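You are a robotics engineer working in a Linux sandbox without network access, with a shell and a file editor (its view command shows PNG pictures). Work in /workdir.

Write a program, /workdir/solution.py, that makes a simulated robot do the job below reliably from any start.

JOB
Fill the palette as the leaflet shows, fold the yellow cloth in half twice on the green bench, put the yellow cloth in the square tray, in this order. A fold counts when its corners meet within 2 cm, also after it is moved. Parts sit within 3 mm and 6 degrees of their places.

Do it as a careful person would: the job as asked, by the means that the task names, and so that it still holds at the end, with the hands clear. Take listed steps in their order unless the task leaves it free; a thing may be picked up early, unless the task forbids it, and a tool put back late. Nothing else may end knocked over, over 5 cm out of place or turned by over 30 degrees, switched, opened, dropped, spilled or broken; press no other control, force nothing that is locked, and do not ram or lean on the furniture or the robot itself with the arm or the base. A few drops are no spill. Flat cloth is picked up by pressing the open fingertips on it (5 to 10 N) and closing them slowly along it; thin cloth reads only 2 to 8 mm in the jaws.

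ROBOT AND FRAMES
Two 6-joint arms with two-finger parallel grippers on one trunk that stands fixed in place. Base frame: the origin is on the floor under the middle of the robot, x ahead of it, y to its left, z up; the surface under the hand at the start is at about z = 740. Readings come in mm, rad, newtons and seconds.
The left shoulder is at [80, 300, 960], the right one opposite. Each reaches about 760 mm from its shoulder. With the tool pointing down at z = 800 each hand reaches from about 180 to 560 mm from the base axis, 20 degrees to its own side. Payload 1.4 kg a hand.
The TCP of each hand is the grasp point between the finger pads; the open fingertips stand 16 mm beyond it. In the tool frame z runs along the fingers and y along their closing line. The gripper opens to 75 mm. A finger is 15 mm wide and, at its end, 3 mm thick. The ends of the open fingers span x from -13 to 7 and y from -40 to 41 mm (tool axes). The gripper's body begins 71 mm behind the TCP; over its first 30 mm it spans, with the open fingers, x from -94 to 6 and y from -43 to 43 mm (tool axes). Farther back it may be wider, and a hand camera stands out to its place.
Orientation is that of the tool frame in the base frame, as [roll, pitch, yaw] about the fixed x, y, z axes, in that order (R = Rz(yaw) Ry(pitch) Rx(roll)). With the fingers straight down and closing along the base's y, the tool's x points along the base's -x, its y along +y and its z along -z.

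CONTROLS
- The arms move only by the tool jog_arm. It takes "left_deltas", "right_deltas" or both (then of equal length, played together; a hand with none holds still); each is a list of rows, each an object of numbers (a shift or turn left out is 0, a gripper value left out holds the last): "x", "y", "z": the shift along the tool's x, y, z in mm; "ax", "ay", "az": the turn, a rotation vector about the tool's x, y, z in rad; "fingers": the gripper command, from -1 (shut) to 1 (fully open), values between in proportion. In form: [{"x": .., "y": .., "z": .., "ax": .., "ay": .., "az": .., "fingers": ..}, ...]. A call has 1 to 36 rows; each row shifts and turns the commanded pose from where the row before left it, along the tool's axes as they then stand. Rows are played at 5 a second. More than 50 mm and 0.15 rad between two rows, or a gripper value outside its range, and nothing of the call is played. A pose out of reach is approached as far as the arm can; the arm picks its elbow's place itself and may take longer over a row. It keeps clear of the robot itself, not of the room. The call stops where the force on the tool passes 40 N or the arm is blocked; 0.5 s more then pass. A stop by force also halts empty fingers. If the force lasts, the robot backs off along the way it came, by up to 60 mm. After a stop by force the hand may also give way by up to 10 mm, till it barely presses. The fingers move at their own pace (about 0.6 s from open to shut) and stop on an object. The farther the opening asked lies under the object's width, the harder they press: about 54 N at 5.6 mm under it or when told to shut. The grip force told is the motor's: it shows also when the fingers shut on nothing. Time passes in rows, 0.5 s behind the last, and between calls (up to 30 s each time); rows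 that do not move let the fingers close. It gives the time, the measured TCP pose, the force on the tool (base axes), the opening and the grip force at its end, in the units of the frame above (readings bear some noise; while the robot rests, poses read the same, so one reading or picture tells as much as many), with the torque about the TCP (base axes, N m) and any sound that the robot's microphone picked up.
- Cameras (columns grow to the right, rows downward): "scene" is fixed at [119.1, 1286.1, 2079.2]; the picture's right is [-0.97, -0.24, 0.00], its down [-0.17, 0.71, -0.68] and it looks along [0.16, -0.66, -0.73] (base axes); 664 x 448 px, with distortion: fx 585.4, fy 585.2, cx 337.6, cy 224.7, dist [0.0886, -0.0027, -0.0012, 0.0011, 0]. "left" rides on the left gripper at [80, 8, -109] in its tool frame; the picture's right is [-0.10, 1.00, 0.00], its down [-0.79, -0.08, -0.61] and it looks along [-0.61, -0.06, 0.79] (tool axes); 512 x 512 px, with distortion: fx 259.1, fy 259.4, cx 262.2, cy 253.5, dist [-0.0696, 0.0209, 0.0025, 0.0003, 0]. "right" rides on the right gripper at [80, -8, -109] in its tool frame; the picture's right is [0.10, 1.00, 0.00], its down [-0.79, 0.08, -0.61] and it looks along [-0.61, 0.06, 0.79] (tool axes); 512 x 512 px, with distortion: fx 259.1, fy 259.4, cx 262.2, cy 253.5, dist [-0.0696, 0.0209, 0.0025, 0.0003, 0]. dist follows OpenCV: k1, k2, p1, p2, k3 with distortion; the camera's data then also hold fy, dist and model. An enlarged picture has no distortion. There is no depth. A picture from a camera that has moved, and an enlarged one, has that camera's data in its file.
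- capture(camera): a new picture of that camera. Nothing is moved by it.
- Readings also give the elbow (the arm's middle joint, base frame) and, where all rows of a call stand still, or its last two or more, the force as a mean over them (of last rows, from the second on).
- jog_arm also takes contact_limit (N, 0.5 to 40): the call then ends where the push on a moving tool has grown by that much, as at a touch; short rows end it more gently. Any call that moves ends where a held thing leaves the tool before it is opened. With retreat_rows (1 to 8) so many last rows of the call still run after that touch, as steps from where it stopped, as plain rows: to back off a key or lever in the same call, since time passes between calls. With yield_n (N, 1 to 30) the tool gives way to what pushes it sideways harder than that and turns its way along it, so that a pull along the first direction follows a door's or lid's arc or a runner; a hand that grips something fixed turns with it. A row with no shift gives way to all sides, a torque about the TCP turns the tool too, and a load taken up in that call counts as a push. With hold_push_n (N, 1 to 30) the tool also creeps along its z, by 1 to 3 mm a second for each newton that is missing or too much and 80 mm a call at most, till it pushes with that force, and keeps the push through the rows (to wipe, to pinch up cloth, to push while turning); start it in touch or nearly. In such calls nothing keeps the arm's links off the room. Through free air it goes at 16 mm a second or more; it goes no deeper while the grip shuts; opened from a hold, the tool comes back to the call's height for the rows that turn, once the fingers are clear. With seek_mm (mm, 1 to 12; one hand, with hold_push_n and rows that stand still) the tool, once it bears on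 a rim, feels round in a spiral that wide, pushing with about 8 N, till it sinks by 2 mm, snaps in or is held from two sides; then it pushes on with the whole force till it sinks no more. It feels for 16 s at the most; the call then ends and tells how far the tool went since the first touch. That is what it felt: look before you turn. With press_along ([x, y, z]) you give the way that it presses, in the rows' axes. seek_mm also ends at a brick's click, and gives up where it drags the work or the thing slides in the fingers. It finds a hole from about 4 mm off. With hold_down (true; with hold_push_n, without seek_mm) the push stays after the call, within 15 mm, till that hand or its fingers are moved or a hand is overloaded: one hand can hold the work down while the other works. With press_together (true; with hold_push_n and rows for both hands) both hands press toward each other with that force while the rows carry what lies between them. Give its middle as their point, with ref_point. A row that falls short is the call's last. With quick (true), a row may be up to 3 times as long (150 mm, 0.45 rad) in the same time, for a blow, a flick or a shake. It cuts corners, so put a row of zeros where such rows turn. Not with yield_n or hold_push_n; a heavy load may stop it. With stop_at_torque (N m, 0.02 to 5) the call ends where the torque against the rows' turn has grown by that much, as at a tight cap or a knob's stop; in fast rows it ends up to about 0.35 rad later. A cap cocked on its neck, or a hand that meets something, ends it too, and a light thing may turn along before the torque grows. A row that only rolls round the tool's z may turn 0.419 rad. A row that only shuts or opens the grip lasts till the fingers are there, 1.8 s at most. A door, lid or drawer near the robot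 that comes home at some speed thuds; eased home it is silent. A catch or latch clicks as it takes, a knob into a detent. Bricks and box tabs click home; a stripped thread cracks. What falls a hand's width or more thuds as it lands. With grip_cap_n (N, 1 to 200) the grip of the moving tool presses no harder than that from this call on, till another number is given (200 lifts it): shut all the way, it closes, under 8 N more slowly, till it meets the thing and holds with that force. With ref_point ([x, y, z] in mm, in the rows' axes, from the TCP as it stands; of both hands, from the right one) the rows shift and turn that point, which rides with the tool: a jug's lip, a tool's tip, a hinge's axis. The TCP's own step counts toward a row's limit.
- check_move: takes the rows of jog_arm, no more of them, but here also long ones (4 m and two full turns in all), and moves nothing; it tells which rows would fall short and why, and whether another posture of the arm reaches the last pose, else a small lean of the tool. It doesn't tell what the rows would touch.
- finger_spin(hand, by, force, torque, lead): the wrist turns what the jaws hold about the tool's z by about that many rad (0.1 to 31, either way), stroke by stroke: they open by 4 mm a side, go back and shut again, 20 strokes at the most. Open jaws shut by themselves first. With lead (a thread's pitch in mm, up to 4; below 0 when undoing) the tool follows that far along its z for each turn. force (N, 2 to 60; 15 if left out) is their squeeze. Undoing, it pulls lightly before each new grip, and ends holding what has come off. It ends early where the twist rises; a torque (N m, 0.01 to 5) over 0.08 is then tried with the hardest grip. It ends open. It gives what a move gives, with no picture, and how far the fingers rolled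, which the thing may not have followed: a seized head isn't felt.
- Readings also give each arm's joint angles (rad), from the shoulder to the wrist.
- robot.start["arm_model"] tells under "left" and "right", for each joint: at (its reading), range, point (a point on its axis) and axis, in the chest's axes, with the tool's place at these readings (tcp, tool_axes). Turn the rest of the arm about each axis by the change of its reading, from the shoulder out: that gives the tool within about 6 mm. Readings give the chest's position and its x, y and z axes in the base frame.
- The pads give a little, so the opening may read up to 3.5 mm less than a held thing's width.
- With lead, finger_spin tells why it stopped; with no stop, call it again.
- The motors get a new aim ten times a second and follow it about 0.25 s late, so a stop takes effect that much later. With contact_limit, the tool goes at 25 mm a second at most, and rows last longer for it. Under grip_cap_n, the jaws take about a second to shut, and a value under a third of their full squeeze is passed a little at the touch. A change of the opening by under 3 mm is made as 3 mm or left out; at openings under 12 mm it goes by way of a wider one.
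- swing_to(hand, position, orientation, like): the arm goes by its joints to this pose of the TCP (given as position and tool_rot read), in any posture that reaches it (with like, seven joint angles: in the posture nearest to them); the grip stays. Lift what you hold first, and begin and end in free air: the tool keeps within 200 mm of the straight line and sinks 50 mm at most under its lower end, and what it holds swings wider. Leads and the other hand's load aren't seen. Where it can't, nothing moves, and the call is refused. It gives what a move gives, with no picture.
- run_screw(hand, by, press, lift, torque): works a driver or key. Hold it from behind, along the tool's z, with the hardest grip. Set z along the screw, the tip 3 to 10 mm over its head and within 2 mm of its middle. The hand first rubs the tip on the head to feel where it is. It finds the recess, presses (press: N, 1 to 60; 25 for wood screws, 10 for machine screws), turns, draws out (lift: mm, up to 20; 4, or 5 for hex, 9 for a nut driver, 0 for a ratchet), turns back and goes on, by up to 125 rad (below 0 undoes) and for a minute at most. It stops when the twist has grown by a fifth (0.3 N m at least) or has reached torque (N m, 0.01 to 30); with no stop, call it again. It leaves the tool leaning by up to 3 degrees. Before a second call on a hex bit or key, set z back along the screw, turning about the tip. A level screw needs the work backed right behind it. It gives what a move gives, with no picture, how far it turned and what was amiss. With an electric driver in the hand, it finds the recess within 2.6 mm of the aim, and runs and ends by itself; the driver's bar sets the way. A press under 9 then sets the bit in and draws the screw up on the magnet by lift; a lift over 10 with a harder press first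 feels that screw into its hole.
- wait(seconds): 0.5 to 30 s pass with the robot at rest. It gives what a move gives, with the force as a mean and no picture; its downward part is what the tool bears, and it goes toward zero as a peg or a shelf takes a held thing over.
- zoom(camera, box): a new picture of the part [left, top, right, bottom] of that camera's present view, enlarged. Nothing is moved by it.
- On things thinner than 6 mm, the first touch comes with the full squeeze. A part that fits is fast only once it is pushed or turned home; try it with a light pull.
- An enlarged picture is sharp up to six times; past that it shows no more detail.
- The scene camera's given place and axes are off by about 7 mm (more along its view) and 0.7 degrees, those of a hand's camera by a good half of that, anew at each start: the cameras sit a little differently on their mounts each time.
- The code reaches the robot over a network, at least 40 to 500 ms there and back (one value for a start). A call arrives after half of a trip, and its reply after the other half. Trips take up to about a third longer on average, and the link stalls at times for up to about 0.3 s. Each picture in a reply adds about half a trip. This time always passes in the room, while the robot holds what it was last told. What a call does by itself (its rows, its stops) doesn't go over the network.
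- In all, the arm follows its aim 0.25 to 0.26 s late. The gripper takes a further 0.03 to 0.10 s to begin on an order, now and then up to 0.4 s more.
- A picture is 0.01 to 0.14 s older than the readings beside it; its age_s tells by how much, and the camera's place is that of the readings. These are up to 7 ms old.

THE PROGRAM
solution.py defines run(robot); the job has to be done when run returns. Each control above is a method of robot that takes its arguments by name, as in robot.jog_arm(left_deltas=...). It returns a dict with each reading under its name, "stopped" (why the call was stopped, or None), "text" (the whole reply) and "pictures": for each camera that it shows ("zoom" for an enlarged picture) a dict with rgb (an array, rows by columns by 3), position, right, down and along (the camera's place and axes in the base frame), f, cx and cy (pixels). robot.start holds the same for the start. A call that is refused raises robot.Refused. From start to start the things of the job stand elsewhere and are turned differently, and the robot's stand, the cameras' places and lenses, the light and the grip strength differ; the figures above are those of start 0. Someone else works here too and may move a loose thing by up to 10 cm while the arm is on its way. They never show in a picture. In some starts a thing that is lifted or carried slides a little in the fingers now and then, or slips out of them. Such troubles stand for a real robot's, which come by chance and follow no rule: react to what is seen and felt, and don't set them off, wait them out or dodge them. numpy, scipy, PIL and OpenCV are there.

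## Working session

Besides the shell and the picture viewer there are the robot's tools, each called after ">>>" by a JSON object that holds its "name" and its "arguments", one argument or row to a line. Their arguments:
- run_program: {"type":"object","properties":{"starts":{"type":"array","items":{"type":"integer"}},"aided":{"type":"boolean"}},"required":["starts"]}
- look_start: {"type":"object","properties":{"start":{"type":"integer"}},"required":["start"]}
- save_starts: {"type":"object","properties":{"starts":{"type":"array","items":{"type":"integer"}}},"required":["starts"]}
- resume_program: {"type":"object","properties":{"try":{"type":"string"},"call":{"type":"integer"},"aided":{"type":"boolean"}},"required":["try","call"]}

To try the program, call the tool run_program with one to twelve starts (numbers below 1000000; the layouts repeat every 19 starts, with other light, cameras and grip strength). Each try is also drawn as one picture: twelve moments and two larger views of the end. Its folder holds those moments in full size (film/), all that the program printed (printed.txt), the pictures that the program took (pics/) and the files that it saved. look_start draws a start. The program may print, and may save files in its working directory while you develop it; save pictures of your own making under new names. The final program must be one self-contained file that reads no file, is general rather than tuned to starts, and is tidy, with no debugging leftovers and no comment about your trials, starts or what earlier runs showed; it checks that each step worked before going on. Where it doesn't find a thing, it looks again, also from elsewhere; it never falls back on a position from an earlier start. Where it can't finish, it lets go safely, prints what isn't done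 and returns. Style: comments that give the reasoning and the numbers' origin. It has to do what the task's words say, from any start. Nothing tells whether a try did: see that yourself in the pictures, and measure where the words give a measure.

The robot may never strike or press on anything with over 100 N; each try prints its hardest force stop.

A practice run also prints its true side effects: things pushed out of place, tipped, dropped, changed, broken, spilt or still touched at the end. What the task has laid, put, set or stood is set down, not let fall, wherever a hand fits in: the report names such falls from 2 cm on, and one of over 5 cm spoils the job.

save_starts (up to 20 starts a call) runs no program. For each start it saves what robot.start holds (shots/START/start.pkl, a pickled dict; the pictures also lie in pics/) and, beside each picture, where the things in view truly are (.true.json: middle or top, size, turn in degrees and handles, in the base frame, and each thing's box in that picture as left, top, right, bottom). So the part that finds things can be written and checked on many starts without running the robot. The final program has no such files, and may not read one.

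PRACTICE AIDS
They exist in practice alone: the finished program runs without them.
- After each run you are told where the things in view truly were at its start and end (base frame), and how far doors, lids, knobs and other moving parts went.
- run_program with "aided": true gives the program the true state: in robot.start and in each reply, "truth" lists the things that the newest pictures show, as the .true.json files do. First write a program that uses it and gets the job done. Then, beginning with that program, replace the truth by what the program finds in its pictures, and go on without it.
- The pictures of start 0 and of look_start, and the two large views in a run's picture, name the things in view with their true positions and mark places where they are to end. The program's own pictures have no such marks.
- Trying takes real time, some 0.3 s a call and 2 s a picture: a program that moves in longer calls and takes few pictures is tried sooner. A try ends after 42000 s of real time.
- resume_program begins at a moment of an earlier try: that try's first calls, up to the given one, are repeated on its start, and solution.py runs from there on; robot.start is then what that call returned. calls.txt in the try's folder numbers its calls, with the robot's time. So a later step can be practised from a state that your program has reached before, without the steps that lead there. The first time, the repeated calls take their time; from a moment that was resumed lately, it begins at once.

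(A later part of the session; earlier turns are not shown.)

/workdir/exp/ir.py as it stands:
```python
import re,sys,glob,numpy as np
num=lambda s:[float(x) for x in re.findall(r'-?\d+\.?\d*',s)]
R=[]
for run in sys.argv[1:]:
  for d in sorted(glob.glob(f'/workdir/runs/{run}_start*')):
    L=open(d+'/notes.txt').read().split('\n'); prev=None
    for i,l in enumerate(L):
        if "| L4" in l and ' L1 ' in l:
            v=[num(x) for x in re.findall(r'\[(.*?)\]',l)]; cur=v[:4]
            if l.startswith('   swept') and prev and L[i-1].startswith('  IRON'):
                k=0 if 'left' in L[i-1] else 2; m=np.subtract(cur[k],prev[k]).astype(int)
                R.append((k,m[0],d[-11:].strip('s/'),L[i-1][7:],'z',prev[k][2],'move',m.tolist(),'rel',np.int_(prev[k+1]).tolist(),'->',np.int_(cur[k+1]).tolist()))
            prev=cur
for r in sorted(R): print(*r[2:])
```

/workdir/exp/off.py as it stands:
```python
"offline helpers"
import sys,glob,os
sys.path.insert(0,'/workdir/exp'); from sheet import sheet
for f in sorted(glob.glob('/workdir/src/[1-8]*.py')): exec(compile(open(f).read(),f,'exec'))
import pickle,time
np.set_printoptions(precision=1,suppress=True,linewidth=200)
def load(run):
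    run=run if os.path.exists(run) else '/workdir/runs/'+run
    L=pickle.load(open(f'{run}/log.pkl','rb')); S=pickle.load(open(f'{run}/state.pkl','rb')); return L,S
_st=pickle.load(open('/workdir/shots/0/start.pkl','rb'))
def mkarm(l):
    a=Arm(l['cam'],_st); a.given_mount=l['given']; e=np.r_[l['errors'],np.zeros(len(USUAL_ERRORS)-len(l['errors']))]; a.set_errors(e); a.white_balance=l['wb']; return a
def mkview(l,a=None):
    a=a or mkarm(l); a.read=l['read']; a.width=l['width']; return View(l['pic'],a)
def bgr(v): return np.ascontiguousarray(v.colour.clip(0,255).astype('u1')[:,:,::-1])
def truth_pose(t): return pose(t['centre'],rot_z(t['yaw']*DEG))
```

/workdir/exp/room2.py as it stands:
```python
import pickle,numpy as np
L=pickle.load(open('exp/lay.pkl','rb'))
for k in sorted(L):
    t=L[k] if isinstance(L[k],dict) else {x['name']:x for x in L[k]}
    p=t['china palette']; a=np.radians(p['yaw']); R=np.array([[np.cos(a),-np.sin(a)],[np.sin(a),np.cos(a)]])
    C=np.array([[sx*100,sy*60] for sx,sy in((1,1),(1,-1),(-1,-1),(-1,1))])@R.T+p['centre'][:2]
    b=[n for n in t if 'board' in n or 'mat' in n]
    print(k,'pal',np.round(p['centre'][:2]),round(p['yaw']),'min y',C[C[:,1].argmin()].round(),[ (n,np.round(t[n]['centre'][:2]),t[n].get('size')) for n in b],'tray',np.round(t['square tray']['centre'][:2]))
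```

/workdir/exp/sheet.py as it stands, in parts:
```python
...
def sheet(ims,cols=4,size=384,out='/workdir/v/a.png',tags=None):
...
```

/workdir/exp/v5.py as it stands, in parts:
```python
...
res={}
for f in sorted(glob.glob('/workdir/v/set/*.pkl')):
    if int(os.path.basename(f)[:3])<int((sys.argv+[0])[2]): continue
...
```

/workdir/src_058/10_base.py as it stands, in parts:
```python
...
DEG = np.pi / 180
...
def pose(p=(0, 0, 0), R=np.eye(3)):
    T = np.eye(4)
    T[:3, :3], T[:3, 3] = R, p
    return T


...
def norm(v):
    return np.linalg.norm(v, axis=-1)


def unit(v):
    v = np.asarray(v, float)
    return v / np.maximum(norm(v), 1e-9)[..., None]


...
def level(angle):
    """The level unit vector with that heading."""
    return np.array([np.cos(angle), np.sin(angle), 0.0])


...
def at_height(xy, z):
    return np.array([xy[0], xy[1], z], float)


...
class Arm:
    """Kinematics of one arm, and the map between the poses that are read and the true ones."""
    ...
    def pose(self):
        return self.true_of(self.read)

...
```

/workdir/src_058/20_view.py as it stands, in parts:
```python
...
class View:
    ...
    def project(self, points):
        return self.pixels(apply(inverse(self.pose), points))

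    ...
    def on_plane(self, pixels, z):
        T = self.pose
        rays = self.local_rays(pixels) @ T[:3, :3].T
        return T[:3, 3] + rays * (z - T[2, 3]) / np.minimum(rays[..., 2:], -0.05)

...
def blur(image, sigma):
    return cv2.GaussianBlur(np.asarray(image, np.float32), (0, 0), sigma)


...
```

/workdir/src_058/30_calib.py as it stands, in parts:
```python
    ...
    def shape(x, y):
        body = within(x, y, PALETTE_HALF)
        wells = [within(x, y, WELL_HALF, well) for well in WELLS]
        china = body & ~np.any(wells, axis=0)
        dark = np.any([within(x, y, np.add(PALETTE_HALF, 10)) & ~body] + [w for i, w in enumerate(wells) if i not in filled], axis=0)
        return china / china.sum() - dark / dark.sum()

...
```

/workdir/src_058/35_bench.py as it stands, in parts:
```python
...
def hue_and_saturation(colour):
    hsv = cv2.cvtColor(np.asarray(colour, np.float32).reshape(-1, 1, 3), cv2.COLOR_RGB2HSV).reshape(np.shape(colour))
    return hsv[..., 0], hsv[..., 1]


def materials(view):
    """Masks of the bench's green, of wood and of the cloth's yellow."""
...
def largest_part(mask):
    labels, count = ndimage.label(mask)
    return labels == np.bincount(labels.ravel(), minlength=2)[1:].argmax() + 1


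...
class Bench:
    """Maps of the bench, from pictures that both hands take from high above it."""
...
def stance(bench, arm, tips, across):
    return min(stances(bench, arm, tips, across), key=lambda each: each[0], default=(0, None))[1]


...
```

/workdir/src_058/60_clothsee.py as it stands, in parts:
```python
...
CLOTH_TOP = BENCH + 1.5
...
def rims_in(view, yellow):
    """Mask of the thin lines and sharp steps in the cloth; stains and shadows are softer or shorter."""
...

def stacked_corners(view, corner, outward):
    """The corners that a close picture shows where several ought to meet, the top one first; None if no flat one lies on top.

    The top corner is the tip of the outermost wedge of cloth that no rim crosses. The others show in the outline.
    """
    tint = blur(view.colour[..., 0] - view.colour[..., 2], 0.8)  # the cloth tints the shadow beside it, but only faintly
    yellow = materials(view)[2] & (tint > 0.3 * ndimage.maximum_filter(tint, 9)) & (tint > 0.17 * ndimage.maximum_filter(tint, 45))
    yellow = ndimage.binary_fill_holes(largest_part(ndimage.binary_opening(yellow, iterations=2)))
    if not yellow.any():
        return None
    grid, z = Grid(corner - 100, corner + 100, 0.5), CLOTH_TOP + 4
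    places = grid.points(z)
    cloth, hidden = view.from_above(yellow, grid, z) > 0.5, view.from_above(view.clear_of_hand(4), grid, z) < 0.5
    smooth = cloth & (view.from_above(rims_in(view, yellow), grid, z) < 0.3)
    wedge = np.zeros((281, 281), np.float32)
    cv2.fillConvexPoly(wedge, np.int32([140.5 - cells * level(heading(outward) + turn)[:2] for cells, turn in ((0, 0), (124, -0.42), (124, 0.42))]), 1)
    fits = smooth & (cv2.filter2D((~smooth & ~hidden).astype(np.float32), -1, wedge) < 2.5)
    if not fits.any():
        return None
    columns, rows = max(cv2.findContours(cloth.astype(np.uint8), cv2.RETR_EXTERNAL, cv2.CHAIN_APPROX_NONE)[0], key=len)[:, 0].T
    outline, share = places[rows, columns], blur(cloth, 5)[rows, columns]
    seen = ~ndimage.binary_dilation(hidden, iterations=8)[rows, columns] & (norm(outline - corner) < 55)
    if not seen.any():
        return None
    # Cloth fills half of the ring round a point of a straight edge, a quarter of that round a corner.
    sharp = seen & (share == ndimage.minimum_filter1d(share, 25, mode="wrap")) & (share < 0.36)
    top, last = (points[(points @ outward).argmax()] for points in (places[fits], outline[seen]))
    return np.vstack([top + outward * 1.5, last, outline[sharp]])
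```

View /workdir/v/a.png

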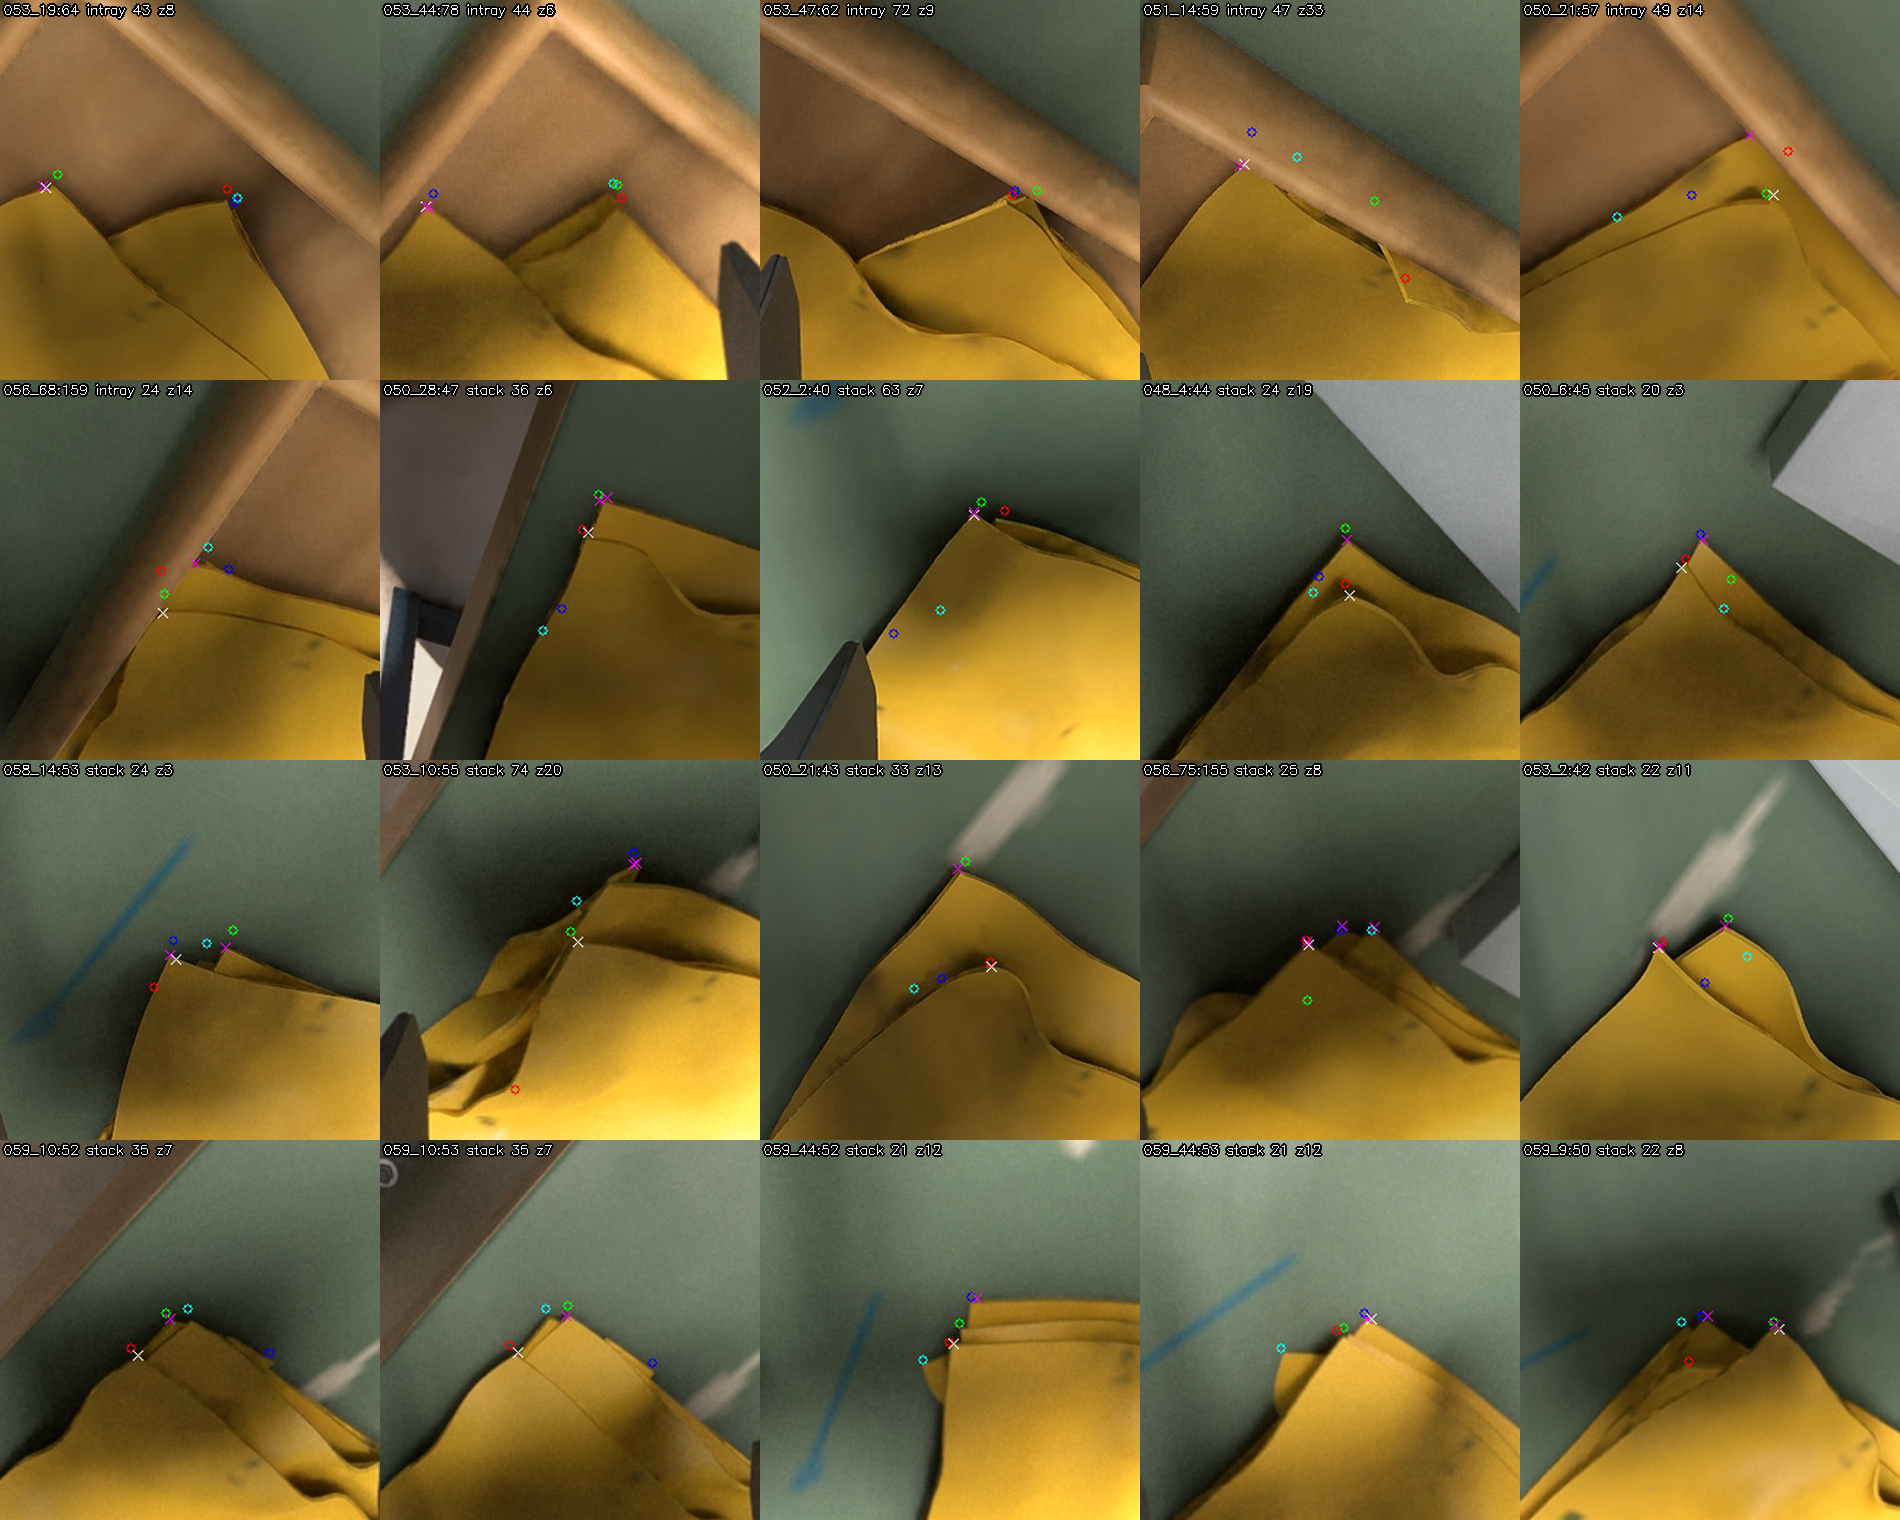

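```bash
cd /workdir; cat > exp/v7.py <<'E'
"masks"
exec(open('/workdir/exp/off.py').read())
ims=[];tags=[]
for a in sys.argv[3:]:
    r,i=a.split(':'); r,s=r.split('_'); l=pickle.load(open(f'/workdir/v/set/{r}_start{s}_{int(i):03d}.pkl','rb')); t=l['tag']
    v=mkview(l); C=np.array(l['truth']['yellow cloth']['own_corners']); mid=v.on_plane(np.array([256.,256.]),745)
    C=C[np.argsort(norm(C-mid))[:2 if t=='check1' else 4]]; c=C.mean(0); view=v
    tint = blur(view.colour[..., 0] - view.colour[..., 2], 0.8)
    y0=materials(view)[2]
    yellow = y0 & (tint > 0.3 * ndimage.maximum_filter(tint, 9)) & (tint > 0.17 * ndimage.maximum_filter(tint, 45))
    y2 = ndimage.binary_fill_holes(largest_part(ndimage.binary_opening(yellow, iterations=2)))
    im=bgr(v); u=v.project(c); R=rims_in(v,y2); im[R]=im[R]//2+np.uint8([100,0,100])
    for m,col in ((y0,(255,0,0)),(y2,(255,255,255))): cv2.drawContours(im,cv2.findContours(m.astype('u1'),cv2.RETR_LIST,cv2.CHAIN_APPROX_NONE)[0],-1,col,1)
    x,y=np.clip(u.astype(int),130,np.array(im.shape[1::-1])-130); ims.append(im[y-130:y+130,x-130:x+130]); tags.append(f'{a} {t}')
    h,s=hue_and_saturation(blur(v.colour,.7)); ims.append(cv2.applyColorMap((s[y-130:y+130,x-130:x+130]*255).astype('u1'),cv2.COLORMAP_TURBO)); tags.append('sat')
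    ims.append(cv2.applyColorMap(np.clip((h[y-130:y+130,x-130:x+130]-20)*255/50,0,255).astype('u1'),cv2.COLORMAP_TURBO)); tags.append('hue')
sheet(ims,int(sys.argv[1]),int(sys.argv[2]),tags=tags)
E
python3 exp/v7.py 6 310 053_19:64 053_44:78 059_44:52 059_44:53 059_10:53 050_21:57 058_14:53 053_47:62
```

```text
(no output)
```

View /workdir/v/a.png

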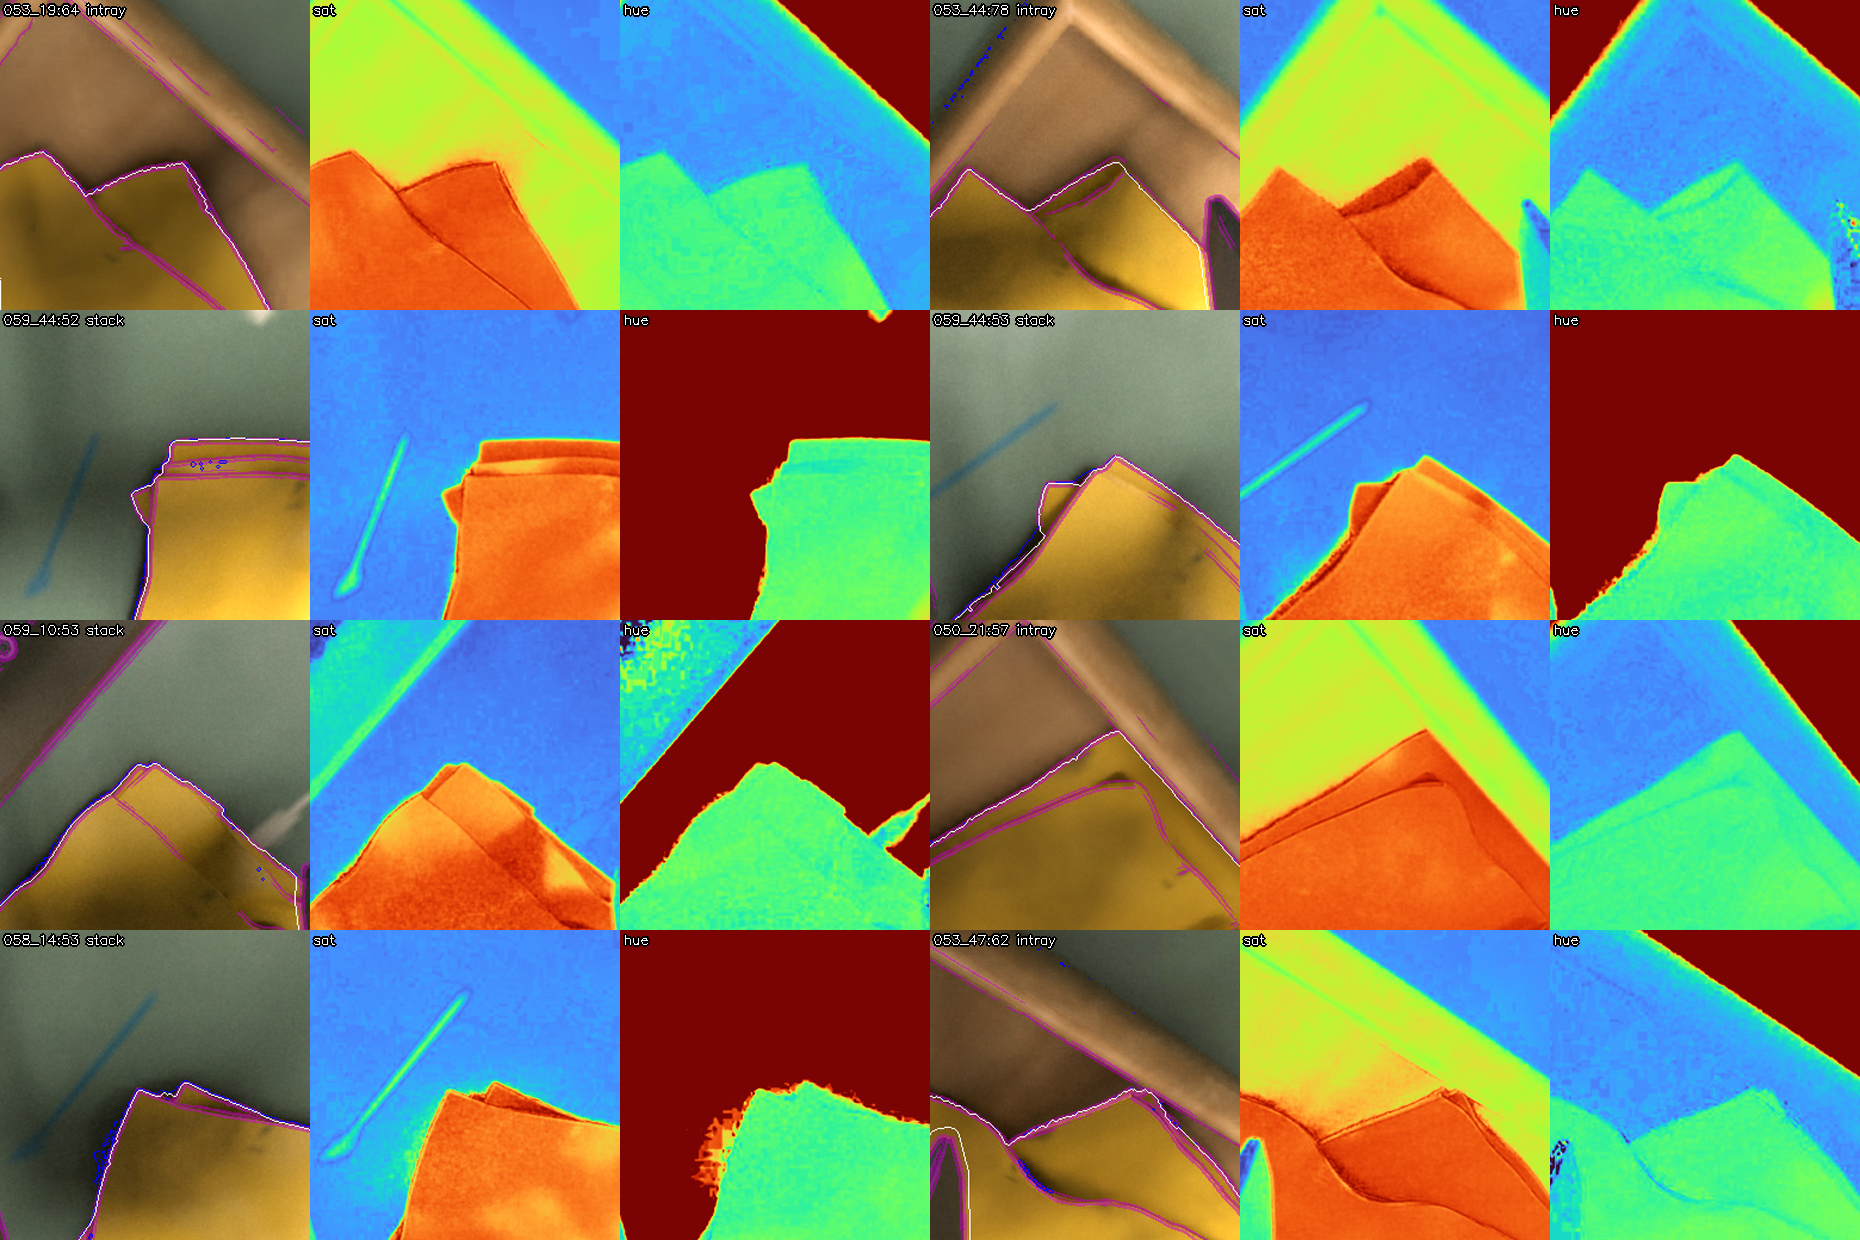

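```bash
cd /workdir; cat > exp/v8.py <<'E'
"caches outline + top corner per verifier picture"
exec(open('/workdir/exp/off.py').read())
import inspect
src=open('/workdir/src/60_clothsee.py').read(); src=src[src.index('def stacked_corners'):]
src=src[:src.index('    # Cloth fills half')]+"    return dict(outline=outline,share=share,seen=seen,top=places[fits][(places[fits]@outward).argmax()]+outward*1.5)\n"
exec(src)
from multiprocessing import Pool
def one(f):
    l=pickle.load(open(f,'rb')); t=l['tag']
    if int(l['run'][:3])<50: return
    v=mkview(l); C=np.array(l['truth']['yellow cloth']['own_corners']); mid=v.on_plane(np.array([256.,256.]),745)
    C=C[np.argsort(norm(C-mid))[:2 if t=='check1' else 4]]; c=C.mean(0); m=np.array(l['truth']['yellow cloth']['centre']); outward=level(np.pi*0.75*np.sign(c[1]-m[1])); d=norm(C[:,None]-C).max()
    if d>80: return
    r=stacked_corners(v,at_height(c,745),outward)
    return dict(r or {},run=l['run'],i=l['i'],cam=l['cam'],tag=t,d=d,C=C,outward=outward,eye=v.pose[:3,3],flat=v.on_plane(v.project(C),CLOTH_TOP+4))
with Pool(2) as p: R=[r for r in p.map(one,sorted(glob.glob('/workdir/v/set/*.pkl'))) if r]
pickle.dump(R,open('/workdir/v/outl.pkl','wb')); print(len(R))
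E
time OMP_NUM_THREADS=1 python3 exp/v8.py
```

```text
540
real	2m8.135s
user	3m49.989s
sys	0m5.454s
```

```bash
cd /workdir; cat > exp/v9.py <<'E'
exec(open('/workdir/exp/off.py').read())
R=[r for r in pickle.load(open('/workdir/v/outl.pkl','rb')) if 'outline' in r]
def turns(o,span,sm=1.0):
    P=ndimage.gaussian_filter1d(o,sm,axis=0,mode='wrap'); s=np.sign(np.cross(P,np.roll(P,-1,0))[:,2].sum())
    b,a=P-np.roll(P,span,0),np.roll(P,-span,0)-P
    return s*np.arctan2(np.cross(b,a)[:,2],(a*b).sum(1))/DEG
if __name__=='__main__':
  for spans in ((4,),(6,),(8,),(12,),(4,8),(4,12),(3,6)):
    rows=[]
    for r in R:
        t=sum(turns(r['outline'],s) for s in spans)/len(spans); k=np.flatnonzero((t==ndimage.maximum_filter1d(t,15,mode='wrap'))&r['seen']&(t>20))
        if not len(k): continue
        for j in k: rows.append((t[j],norm(r['flat']-r['outline'][j]).min()))
    rows=np.array(rows); print(spans,' '.join('%d:%d/%d'%(a,((rows[:,0]>=a)&(rows[:,0]<a+10)&(rows[:,1]<7)).sum(),((rows[:,0]>=a)&(rows[:,0]<a+10)&(rows[:,1]>=10)).sum()) for a in range(20,110,10)))
E
python3 exp/v9.py
```

```text
(4,) 20:91/456 30:64/125 40:77/86 50:159/51 60:210/44 70:215/18 80:108/11 90:44/10 100:15/2
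(6,) 20:57/207 30:56/90 40:56/50 50:101/36 60:157/24 70:189/13 80:182/8 90:86/7 100:27/4
(8,) 20:58/152 30:42/73 40:60/46 50:72/20 60:132/13 70:201/13 80:162/7 90:118/5 100:32/3
(12,) 20:36/109 30:53/52 40:50/29 50:68/10 60:108/17 70:169/7 80:162/2 90:126/1 100:40/2
(4, 8) 20:66/196 30:55/101 40:61/42 50:115/30 60:176/26 70:201/9 80:168/4 90:54/7 100:25/8
(4, 12) 20:53/181 30:43/89 40:78/34 50:104/25 60:183/12 70:175/13 80:170/6 90:61/3 100:16/1
(3, 6) 20:66/315 30:66/120 40:81/62 50:143/50 60:214/26 70:219/13 80:107/7 90:39/8 100:15/6
```

```bash
cd /workdir; cat > exp/v10.py <<'E'
exec(open('/workdir/exp/v9.py').read().split("if __name__")[0])
def est(r,span,thr,old=False):
    o=r['outline']
    if old: k=r['seen']&(r['share']==ndimage.minimum_filter1d(r['share'],25,mode='wrap'))&(r['share']<thr)
    else:
        t=sum(turns(o,s) for s in span)/len(span); k=(t==ndimage.maximum_filter1d(t,15,mode='wrap'))&r['seen']&(t>thr)
    s=o[r['seen']]; P=np.vstack([r['top'],s[(s@r['outward']).argmax()],o[k]]); ray=unit(P[0]-r['eye']); P=P-np.outer(P@ray,ray); return norm(P[:,None]-P).max()
pairs=[]; i=0
while i<len(R)-1:
    a,b=R[i],R[i+1]
    if a['run']==b['run'] and a['tag']==b['tag'] and a['cam']==b['cam'] and b['i']==a['i']+1: pairs.append((a,b)); i+=2
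    else: i+=1
for tags in (('stack','intray'),('check1',)):
  Q=[p for p in pairs if p[0]['tag'] in tags]; d=np.array([p[0]['d'] for p in Q]); print(tags,len(Q),(d<20).sum())
  for args in ((0,.36,True),(0,.40,True),(0,.42,True),((8,),60),((8,),50),((8,),40),((6,),60),((6,),50),((6,),40),((4,),50),((4,12),50),((4,12),40),((4,8),45)):
    E=np.array([[est(r,*args) for r in p] for p in Q]); o=''
    for name,e in (('min',E.min(1)),('mean',E.mean(1)),('max',E.max(1))):
        o+=' %s '%name+' '.join('%d/%d'%(((e<t)&(d<20.5)).sum(),((e<t)&(d>=20.5)).sum()) for t in (16,18,20,22))+' |'
    print(str(args).ljust(20),o)
E
python3 exp/v10.py
```

```text
('stack', 'intray') 129 41
(0, 0.36, True)       min 38/15 42/22 42/30 43/39 | mean 34/11 36/17 38/25 40/29 | max 29/10 36/14 38/20 38/25 |
(0, 0.4, True)        min 37/9 41/16 41/25 43/34 | mean 31/7 34/11 36/18 38/24 | max 25/6 32/9 34/15 34/20 |
(0, 0.42, True)       min 35/8 40/14 40/24 42/33 | mean 27/7 31/9 33/17 35/22 | max 22/6 29/8 32/13 32/18 |
((8,), 60)            min 38/11 43/19 43/28 44/37 | mean 33/7 36/14 39/22 42/27 | max 28/7 35/11 37/18 37/21 |
((8,), 50)            min 36/9 41/17 41/26 43/36 | mean 31/6 34/10 37/17 40/23 | max 26/6 33/8 36/14 36/17 |
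((8,), 40)            min 35/7 40/14 40/22 42/32 | mean 28/6 30/10 33/16 36/21 | max 22/6 29/8 32/14 32/17 |
((6,), 60)            min 38/15 42/21 42/29 43/39 | mean 31/8 34/13 37/21 41/26 | max 25/6 32/9 34/17 34/19 |
((6,), 50)            min 36/10 41/16 41/25 43/34 | mean 26/7 29/10 33/17 36/23 | max 20/6 26/8 29/15 29/18 |
((6,), 40)            min 34/8 39/12 39/22 41/32 | mean 24/7 28/8 32/14 33/20 | max 19/6 25/8 28/13 28/16 |
((4,), 50)            min 35/11 40/16 40/26 42/35 | mean 24/7 29/8 31/15 32/19 | max 19/6 25/7 27/12 27/14 |
((4, 12), 50)         min 38/10 42/17 42/26 43/35 | mean 31/7 34/11 36/20 39/26 | max 25/6 32/9 34/16 34/20 |
((4, 12), 40)         min 36/9 41/15 41/24 43/34 | mean 27/7 32/10 35/17 36/24 | max 22/6 28/8 31/15 31/18 |
((4, 8), 45)          min 35/9 40/14 40/24 42/33 | mean 26/7 29/9 33/16 35/22 | max 20/6 27/8 30/14 30/17 |
('check1',) 122 93
(0, 0.36, True)       min 66/6 71/9 78/11 84/14 | mean 56/5 63/8 70/11 75/13 | max 51/5 57/6 62/11 70/12 |
(0, 0.4, True)        min 62/5 68/8 75/11 81/14 | mean 53/4 59/7 65/11 69/13 | max 46/4 53/5 58/11 65/12 |
(0, 0.42, True)       min 60/5 67/8 72/11 78/14 | mean 47/3 55/6 61/10 66/12 | max 42/3 48/4 53/9 61/11 |
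((8,), 60)            min 66/6 70/9 77/12 83/14 | mean 57/5 64/7 70/11 74/13 | max 49/5 56/7 63/11 70/12 |
((8,), 50)            min 65/5 69/8 76/12 81/14 | mean 55/4 62/6 66/11 70/13 | max 45/4 53/5 60/10 67/12 |
((8,), 40)            min 58/5 64/8 72/12 78/14 | mean 47/4 53/6 59/11 65/13 | max 41/4 47/5 53/10 60/12 |
((6,), 60)            min 64/6 68/8 75/12 80/14 | mean 54/5 61/7 68/11 72/13 | max 47/5 53/6 58/11 66/12 |
((6,), 50)            min 61/6 66/8 74/12 80/14 | mean 51/5 57/7 64/11 68/13 | max 44/4 51/5 55/11 63/12 |
((6,), 40)            min 57/5 64/7 71/12 76/14 | mean 48/4 55/6 61/11 64/13 | max 42/4 49/5 53/11 59/12 |
((4,), 50)            min 60/6 65/9 72/12 77/14 | mean 46/5 53/8 62/11 67/13 | max 40/5 47/6 51/11 59/12 |
((4, 12), 50)         min 66/6 69/9 77/12 82/14 | mean 54/5 60/8 67/11 71/13 | max 48/5 54/6 58/11 67/12 |
((4, 12), 40)         min 60/5 66/8 73/12 79/14 | mean 50/4 57/7 64/11 67/13 | max 45/4 52/5 55/10 62/12 |
((4, 8), 45)          min 61/5 65/8 72/12 78/14 | mean 49/4 55/7 62/11 65/13 | max 42/4 49/5 54/11 60/12 |
```

```bash
cd /workdir; python3 exp/room2.py | cut -c1-220; cat exp/t9.py; grep -n "def parked" -A6 src/*.py; grep -n "def hand_is_clear" -A14 src/*.py
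```

```text
0 pal [254. 324.] -87 min y [199. 221.] [('pan board', array([415., 330.]), [240.0, 140.0, 9.0])] tray [ 305. -291.]
1 pal [305. 370.] -90 min y [365. 270.] [('pan board', array([465., 380.]), [240.0, 140.0, 9.0])] tray [ 333. -149.]
2 pal [308. 375.] -95 min y [359. 270.] [('pan board', array([465., 380.]), [240.0, 140.0, 9.0])] tray [ 325. -214.]
3 pal [309. 356.] -91 min y [367. 255.] [('pan board', array([465., 380.]), [240.0, 140.0, 9.0])] tray [ 329. -214.]
4 pal [256. 243.] -97 min y [303. 136.] [('pan board', array([415., 280.]), [240.0, 140.0, 9.0])] tray [ 307. -304.]
5 pal [253. 338.] -92 min y [309. 236.] [('pan board', array([415., 380.]), [240.0, 140.0, 9.0])] tray [ 299. -238.]
6 pal [308. 319.] -83 min y [261. 212.] [('pan board', array([465., 380.]), [240.0, 140.0, 9.0])] tray [ 339. -134.]
7 pal [255. 320.] -90 min y [315. 220.] [('pan board', array([413., 334.]), [240.0, 140.0, 9.0])] tray [ 301. -227.]
8 pal [255. 270.] -90 min y [315. 170.] [('pan board', array([415., 280.]), [240.0, 140.0, 9.0])] tray [ 298. -308.]
9 pal [354. 339.] -90 min y [414. 239.] [('pan board', array([515., 380.]), [240.0, 140.0, 9.0])] tray [ 395. -236.]
10 pal [360. 318.] -90 min y [420. 218.] [('pan board', array([515., 330.]), [240.0, 140.0, 9.0])] tray [ 422. -273.]
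11 pal [255. 320.] -90 min y [315. 220.] [('pan board', array([415., 330.]), [240.0, 140.0, 9.0])] tray [ 295. -272.]
12 pal [255. 270.] -90 min y [315. 170.] [('pan board', array([415., 280.]), [240.0, 140.0, 9.0])] tray [ 292. -349.]
13 pal [255. 420.] -90 min y [315. 320.] [('pan board', array([415., 430.]), [240.0, 140.0, 9.0])] tray [ 283. -150.]
14 pal [305. 358.] -90 min y [365. 258.] [('pan board', array([465., 430.]), [240.0, 140.0, 9.0])] tray [ 352. -205.]
15 pal [254. 374.] -88 min y [198. 272.] [('pan board', array([415., 380.]), [240.0, 140.0, 9.0])] tray [ 303. -166.]
16 pal [355. 309.] -91 min y [413. 208.] [('pan board', array([516., 337.]), [240.0, 140.0, 9.0])] tray [ 412. -235.]
17 pal [309. 359.] -91 min y [367. 258.] [('pan board', array([465., 380.]), [240.0, 140.0, 9.0])] tray [ 351. -249.]
18 pal [355. 256.] -82 min y [310. 149.] [('pan board', array([515., 330.]), [240.0, 140.0, 9.0])] tray [ 397. -210.]
"kinematic dry run of main(): t9.py START"
import sys,os,re; sys.path.insert(0,'/workdir/exp'); from fake import *
for n in map(int,sys.argv[1:]):
    os.makedirs(f'/tmp/f/099_start{n}',exist_ok=True); os.chdir(f'/tmp/f/099_start{n}'); os.system('rm -f *')
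    G={}; exec(compile(open('/workdir/solution.py').read(),'solution.py','exec'),G); globals().update({k:v for k,v in G.items() if k not in('G','n')})
    fk=Fake(n,G); rig,pal=setup(fk); fk.rig=rig; LIMIT[:]=[1e5,100,1e5]
    L=pickle.load(open(f'/workdir/runs/053_start{n}/log.pkl','rb'))
    def mk(l):
        a=getattr(rig,l['cam']); r,w=a.read,a.width; a.read=l['read']; a.width=l['width']; v=View(l['pic'],a); a.read,a.width=r,w; return v
    B=Bench([mk(l) for l in L[:6]],pal); G['survey']=lambda *a:B; st=G['slide_tray']
    def st2(r,b,t,g): o=fk.shut; fk.shut=6; st(r,b,t,g); fk.shut=o; G['find_tray']=lambda v:g
    G['slide_tray']=st2; G['outermost']=lambda v,p,*a:p; G['stacked_corners']=lambda v,c,o:np.array([c,c])
    def true(C): TRUTH['yellow cloth']=dict(TRUTH['yellow cloth'],own_corners=np.array(C).tolist())
    sq=lambda m,hx,hy,a=0:np.array([m+rot_z(a)@[x*hx,y*hy,0] for x,y in ((-1,-1),(1,-1),(1,1),(-1,1))])
    def after(name,g):
        f=getattr(Folder,name)
        def h(F,*a): r=f(F,*a); g(F); return r
        setattr(Folder,name,h)
    def flat(F): fk.poly=sq(F.place,154,154); true(fk.poly); fk.shut=2.2
    def half(F): fk.poly=sq(at_height([F.hem+67,F.place[1]-5],740),78,154); true(fk.poly[[3,3,0,0]]); fk.shut=4; IDX[:]=[0,1,2,3]
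    def quarter(F): fk.poly=sq(at_height([F.hem+67,F.place[1]+67],740),78,82); fk.shut=4.5; true(fk.poly[[3,3,3,3]])
    def intray(F): fk.poly=sq(F.tray[:3,3],78,82); true(fk.poly[[3,3,3,3]])
    after('plan_room',flat); after('fold_once',half); after('fold_again',quarter); after('put_in_tray',intray)
    try: main(rig,pal)
    except Exception as e: print('EXC',repr(e),[(x.name,x.lineno) for x in traceback.extract_tb(e.__traceback__)][1:])
    print(n,round(fk.t),' '.join(STORY).replace('\n',';')[:600]); sys.stdout.flush(); os.system(r'grep -h "TROUB\|IRON\|^room" notes.txt | cut -c1-200')
src/30_calib.py:195:def parked(arm):
src/30_calib.py-196-    """A pose out to the arm's own side, where it is in no picture's and no move's way."""
src/30_calib.py-197-    return pose([230, arm.side * 520, 1000], hand_down(arm.side * 0.6))
src/30_calib.py-198-
src/30_calib.py-199-
src/30_calib.py-200-def first_sighting(rig):
src/30_calib.py-201-    """Looks down on the bench from one place after another, till the palette shows."""
src/30_calib.py:106:def hand_is_clear(arm, T, floor, margin=0.08, opening=JAW):
src/30_calib.py-107-    """Whether the arm reaches T with all of the hand above `floor` and clear of the robot's chest plate."""
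src/30_calib.py-108-    hand = hand_points(opening)
src/30_calib.py-109-    x, _, z = apply(T, hand).T
src/30_calib.py-110-    # The plate reaches to x = 130. Below z = 850 the robot keeps its hands, as it reads them, beyond x = 159.
src/30_calib.py-111-    if z.min() < floor or np.any((z < 1100) & (x < 140)) or arm.slack(T) < margin:
src/30_calib.py-112-        return False
src/30_calib.py-113-    return not np.any((z < 862) & (apply(arm.read_of(T), hand)[:, 0] < 162))
src/30_calib.py-114-
src/30_calib.py-115-
src/30_calib.py-116-def camera_on(arm, R, target, distance, ray=(0.0, -0.42)):
src/30_calib.py-117-    """The TCP pose, turned as R, whose camera has `target` at that distance along a ray (x, y at depth 1)."""
src/30_calib.py-118-    return pose(target - R @ apply(arm.mount, unit([*ray, 1]) * distance), R)
src/30_calib.py-119-
src/30_calib.py-120-
```

```bash
cd /workdir; cat > /tmp/r.py <<'E'
exec(open('/workdir/exp/off.py').read())
class B:
    allows=Bench.allows
    def has_room(s,p): return True
L,R=Arm('left',_st),Arm('right',_st)
for a,pts in ((L,[(336,y) for y in (-60,-150,-200,-225,-260,-290,-330)]),(R,[(327,165),(327,190),(345,190),(336,-225),(336,-300)])):
    for x,y in pts:
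        print(a.name,x,y,[(round(yaw,1),(lambda T:None if T is None else round(float(np.arccos(-T[2,2])),2))(stance(B(),a,np.array([x,y,745.]),yaw+np.pi/2))) for yaw in -a.side*np.array([0,.3,.6,.9,1.2,1.5])])
E
python3 /tmp/r.py; python3 exp/ir.py 059 | head -70
```

```text
left 336 -60 [(np.float64(-0.0), 0.0), (np.float64(-0.3), 0.0), (np.float64(-0.6), 0.0), (np.float64(-0.9), 0.0), (np.float64(-1.2), 0.0), (np.float64(-1.5), 0.0)]
left 336 -150 [(np.float64(-0.0), 0.21), (np.float64(-0.3), 0.21), (np.float64(-0.6), 0.21), (np.float64(-0.9), 0.21), (np.float64(-1.2), 0.21), (np.float64(-1.5), 0.21)]
left 336 -200 [(np.float64(-0.0), 0.35), (np.float64(-0.3), 0.49), (np.float64(-0.6), 0.42), (np.float64(-0.9), 0.42), (np.float64(-1.2), 0.42), (np.float64(-1.5), 0.42)]
left 336 -225 [(np.float64(-0.0), None), (np.float64(-0.3), 0.63), (np.float64(-0.6), 0.49), (np.float64(-0.9), 0.49), (np.float64(-1.2), 0.49), (np.float64(-1.5), 0.49)]
left 336 -260 [(np.float64(-0.0), None), (np.float64(-0.3), None), (np.float64(-0.6), 0.7), (np.float64(-0.9), 0.63), (np.float64(-1.2), 0.63), (np.float64(-1.5), 0.63)]
left 336 -290 [(np.float64(-0.0), None), (np.float64(-0.3), None), (np.float64(-0.6), None), (np.float64(-0.9), 0.7), (np.float64(-1.2), 0.7), (np.float64(-1.5), None)]
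left 336 -330 [(np.float64(-0.0), None), (np.float64(-0.3), None), (np.float64(-0.6), None), (np.float64(-0.9), None), (np.float64(-1.2), None), (np.float64(-1.5), None)]
right 327 165 [(np.float64(0.0), 0.28), (np.float64(0.3), 0.28), (np.float64(0.6), 0.28), (np.float64(0.9), 0.28), (np.float64(1.2), 0.28), (np.float64(1.5), 0.28)]
right 327 190 [(np.float64(0.0), 0.21), (np.float64(0.3), 0.42), (np.float64(0.6), 0.35), (np.float64(0.9), 0.35), (np.float64(1.2), 0.35), (np.float64(1.5), 0.35)]
right 345 190 [(np.float64(0.0), 0.28), (np.float64(0.3), 0.42), (np.float64(0.6), 0.42), (np.float64(0.9), 0.35), (np.float64(1.2), 0.35), (np.float64(1.5), 0.42)]
right 336 -225 [(np.float64(0.0), 0.0), (np.float64(0.3), 0.0), (np.float64(0.6), 0.0), (np.float64(0.9), 0.0), (np.float64(1.2), 0.0), (np.float64(1.5), 0.0)]
right 336 -300 [(np.float64(0.0), 0.0), (np.float64(0.3), 0.0), (np.float64(0.6), 0.0), (np.float64(0.9), 0.0), (np.float64(1.2), 0.0), (np.float64(1.5), 0.0)]
059_start10 left 0.057 0.004 down [-0.8 -0.3  3.9] slid [-13.7  -4.7   0.1] lean 0.06 z 759.0 move [-23, 0, 0] rel [7, 12, -12] -> [5, 5, -4]
059_start21 left 0.06 0.002 down [ 0.7 -0.4  4. ] slid [-12.6  -4.3   0.5] lean 0.06 z 753.0 move [-19, 3, -11] rel [11, 3, -5] -> [4, -11, 11]
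059_start2 left 0.054 0.001 down [ 1.2 -0.5  4.2] slid [-12.9  -2.7   0.5] lean 0.06 z 760.0 move [-14, 9, -16] rel [11, 8, -12] -> [3, -16, 15]
059_start44 left 0.057 0.011 down [ 0.8 -0.2  3.9] slid [-16.1  -2.3   0.6] lean 0.06 z 741.0 move [4, -1, 0] rel [17, -1, 7] -> [-3, -20, 1]
059_start28 left 0.059 0.011 down [ 1.3 -0.2  5.3] slid [-16.6   0.2  -0.4] lean 0.06 z 757.0 move [10, 12, -13] rel [12, 10, -8] -> [5, 6, 3]
059_start19 left 0.061 0.021 down [-0.2  0.3  3.5] slid [-18.2  -0.3   0. ] lean 0.06 z 751.0 move [12, 5, -4] rel [4, 6, -4] -> [2, 7, 2]
059_start47 left 0.062 0.012 down [-0.1 -0.7  3.9] slid [-17.2   1.2  -0.2] lean 0.06 z 755.0 move [13, 8, -6] rel [1, 4, 1] -> [1, 4, 2]
059_start6 left 0.055 0.013 down [ 1.2 -0.8  3.7] slid [-19.    0.2  -0.5] lean 0.06 z 748.0 move [13, 5, -3] rel [8, -4, -2] -> [-1, 1, 2]
059_start14 left 0.063 0.011 down [-0.3  0.2  3.9] slid [-14.8  -0.8  -0.4] lean 0.06 z 753.0 move [15, 5, -5] rel [2, 5, 7] -> [4, 9, 2]
059_start38 left 0.053 0.006 down [ 2.1 -1.8  4.8] slid [-17.3   1.2  -0.8] lean 0.06 z 741.0 move [15, 5, 0] rel [8, 3, 7] -> [3, 3, 2]
059_start9 left 0.059 0.009 down [ 0.3 -1.2  4.4] slid [-16.3   0.9  -0.1] lean 0.06 z 752.0 move [15, 6, -5] rel [4, 3, -2] -> [3, 3, 1]
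059_start25 left 0.061 0.008 down [-0.9  0.1  4.9] slid [-15.4  -1.6  -0.2] lean 0.06 z 741.0 move [17, 7, 0] rel [9, 4, 5] -> [1, 4, 1]
059_start19 right 0.055 0.007 down [1.  1.7 1.4] slid [-14.8   2.5   0.2] lean 0.06 z 742.0 move [-24, 6, -1] rel [10, 7, 3] -> [4, 15, 9]
059_start47 right 0.058 0.005 down [2.  1.5 2.1] slid [-15.    3.1   0. ] lean 0.06 z 741.0 move [-18, 7, 0] rel [12, 5, 4] -> [5, 10, 1]
059_start10 right 0.056 0.003 down [0.8 1.8 0.3] slid [-14.    4.1   0.5] lean 0.06 z 741.0 move [-11, 0, 0] rel [10, 4, 4] -> [6, 22, 14]
059_start21 right 0.056 0.012 down [1.1 1.2 1.4] slid [-17.2   0.3  -0.1] lean 0.06 z 741.0 move [13, -5, 0] rel [5, 9, 3] -> [-2, 9, 2]
059_start2 right 0.06 0.016 down [ 0.8 -0.1  2. ] slid [-18.    0.5   0.2] lean 0.06 z 743.0 move [15, -5, -2] rel [7, 13, 3] -> [-3, 17, 2]
059_start28 right 0.056 0.01 down [ 0.3 -0.3  2.5] slid [-17.5   0.3  -0.4] lean 0.06 z 741.0 move [15, -5, 0] rel [9, 6, 5] -> [4, 6, 2]
059_start6 right 0.058 0.015 down [-1.2  0.5  0.4] slid [-18.    0.5   0. ] lean 0.06 z 744.0 move [15, -6, -2] rel [12, 1, 3] -> [4, 0, 2]
059_start44 right 0.059 0.009 down [-0.1  0.4  0.1] slid [-16.4  -0.2  -0.2] lean 0.06 z 744.0 move [17, -7, -1] rel [16, 26, 23] -> [4, 22, 14]
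059_start14 right 0.062 0.018 down [-0.4 -0.3  2. ] slid [-16.2   0.4   0.2] lean 0.06 z 741.0 move [18, -5, 0] rel [4, 9, 2] -> [0, 9, 2]
059_start38 right 0.06 0.014 down [-1.1 -0.5  2. ] slid [-16.6   1.4   0.1] lean 0.06 z 741.0 move [18, -5, 2] rel [12, 4, 4] -> [3, 4, 1]
059_start25 right 0.066 0.003 down [-0.6  0.2  0.1] slid [-14.9  -1.5  -0.3] lean 0.06 z 745.0 move [19, -6, 0] rel [2, 5, 1] -> [1, 5, 0]
059_start9 right 0.054 0.003 down [1.1 2.  2.8] slid [-15.5   0.1  -0.1] lean 0.06 z 741.0 move [20, -5, 0] rel [13, 30, 5] -> [-5, 33, 0]
```

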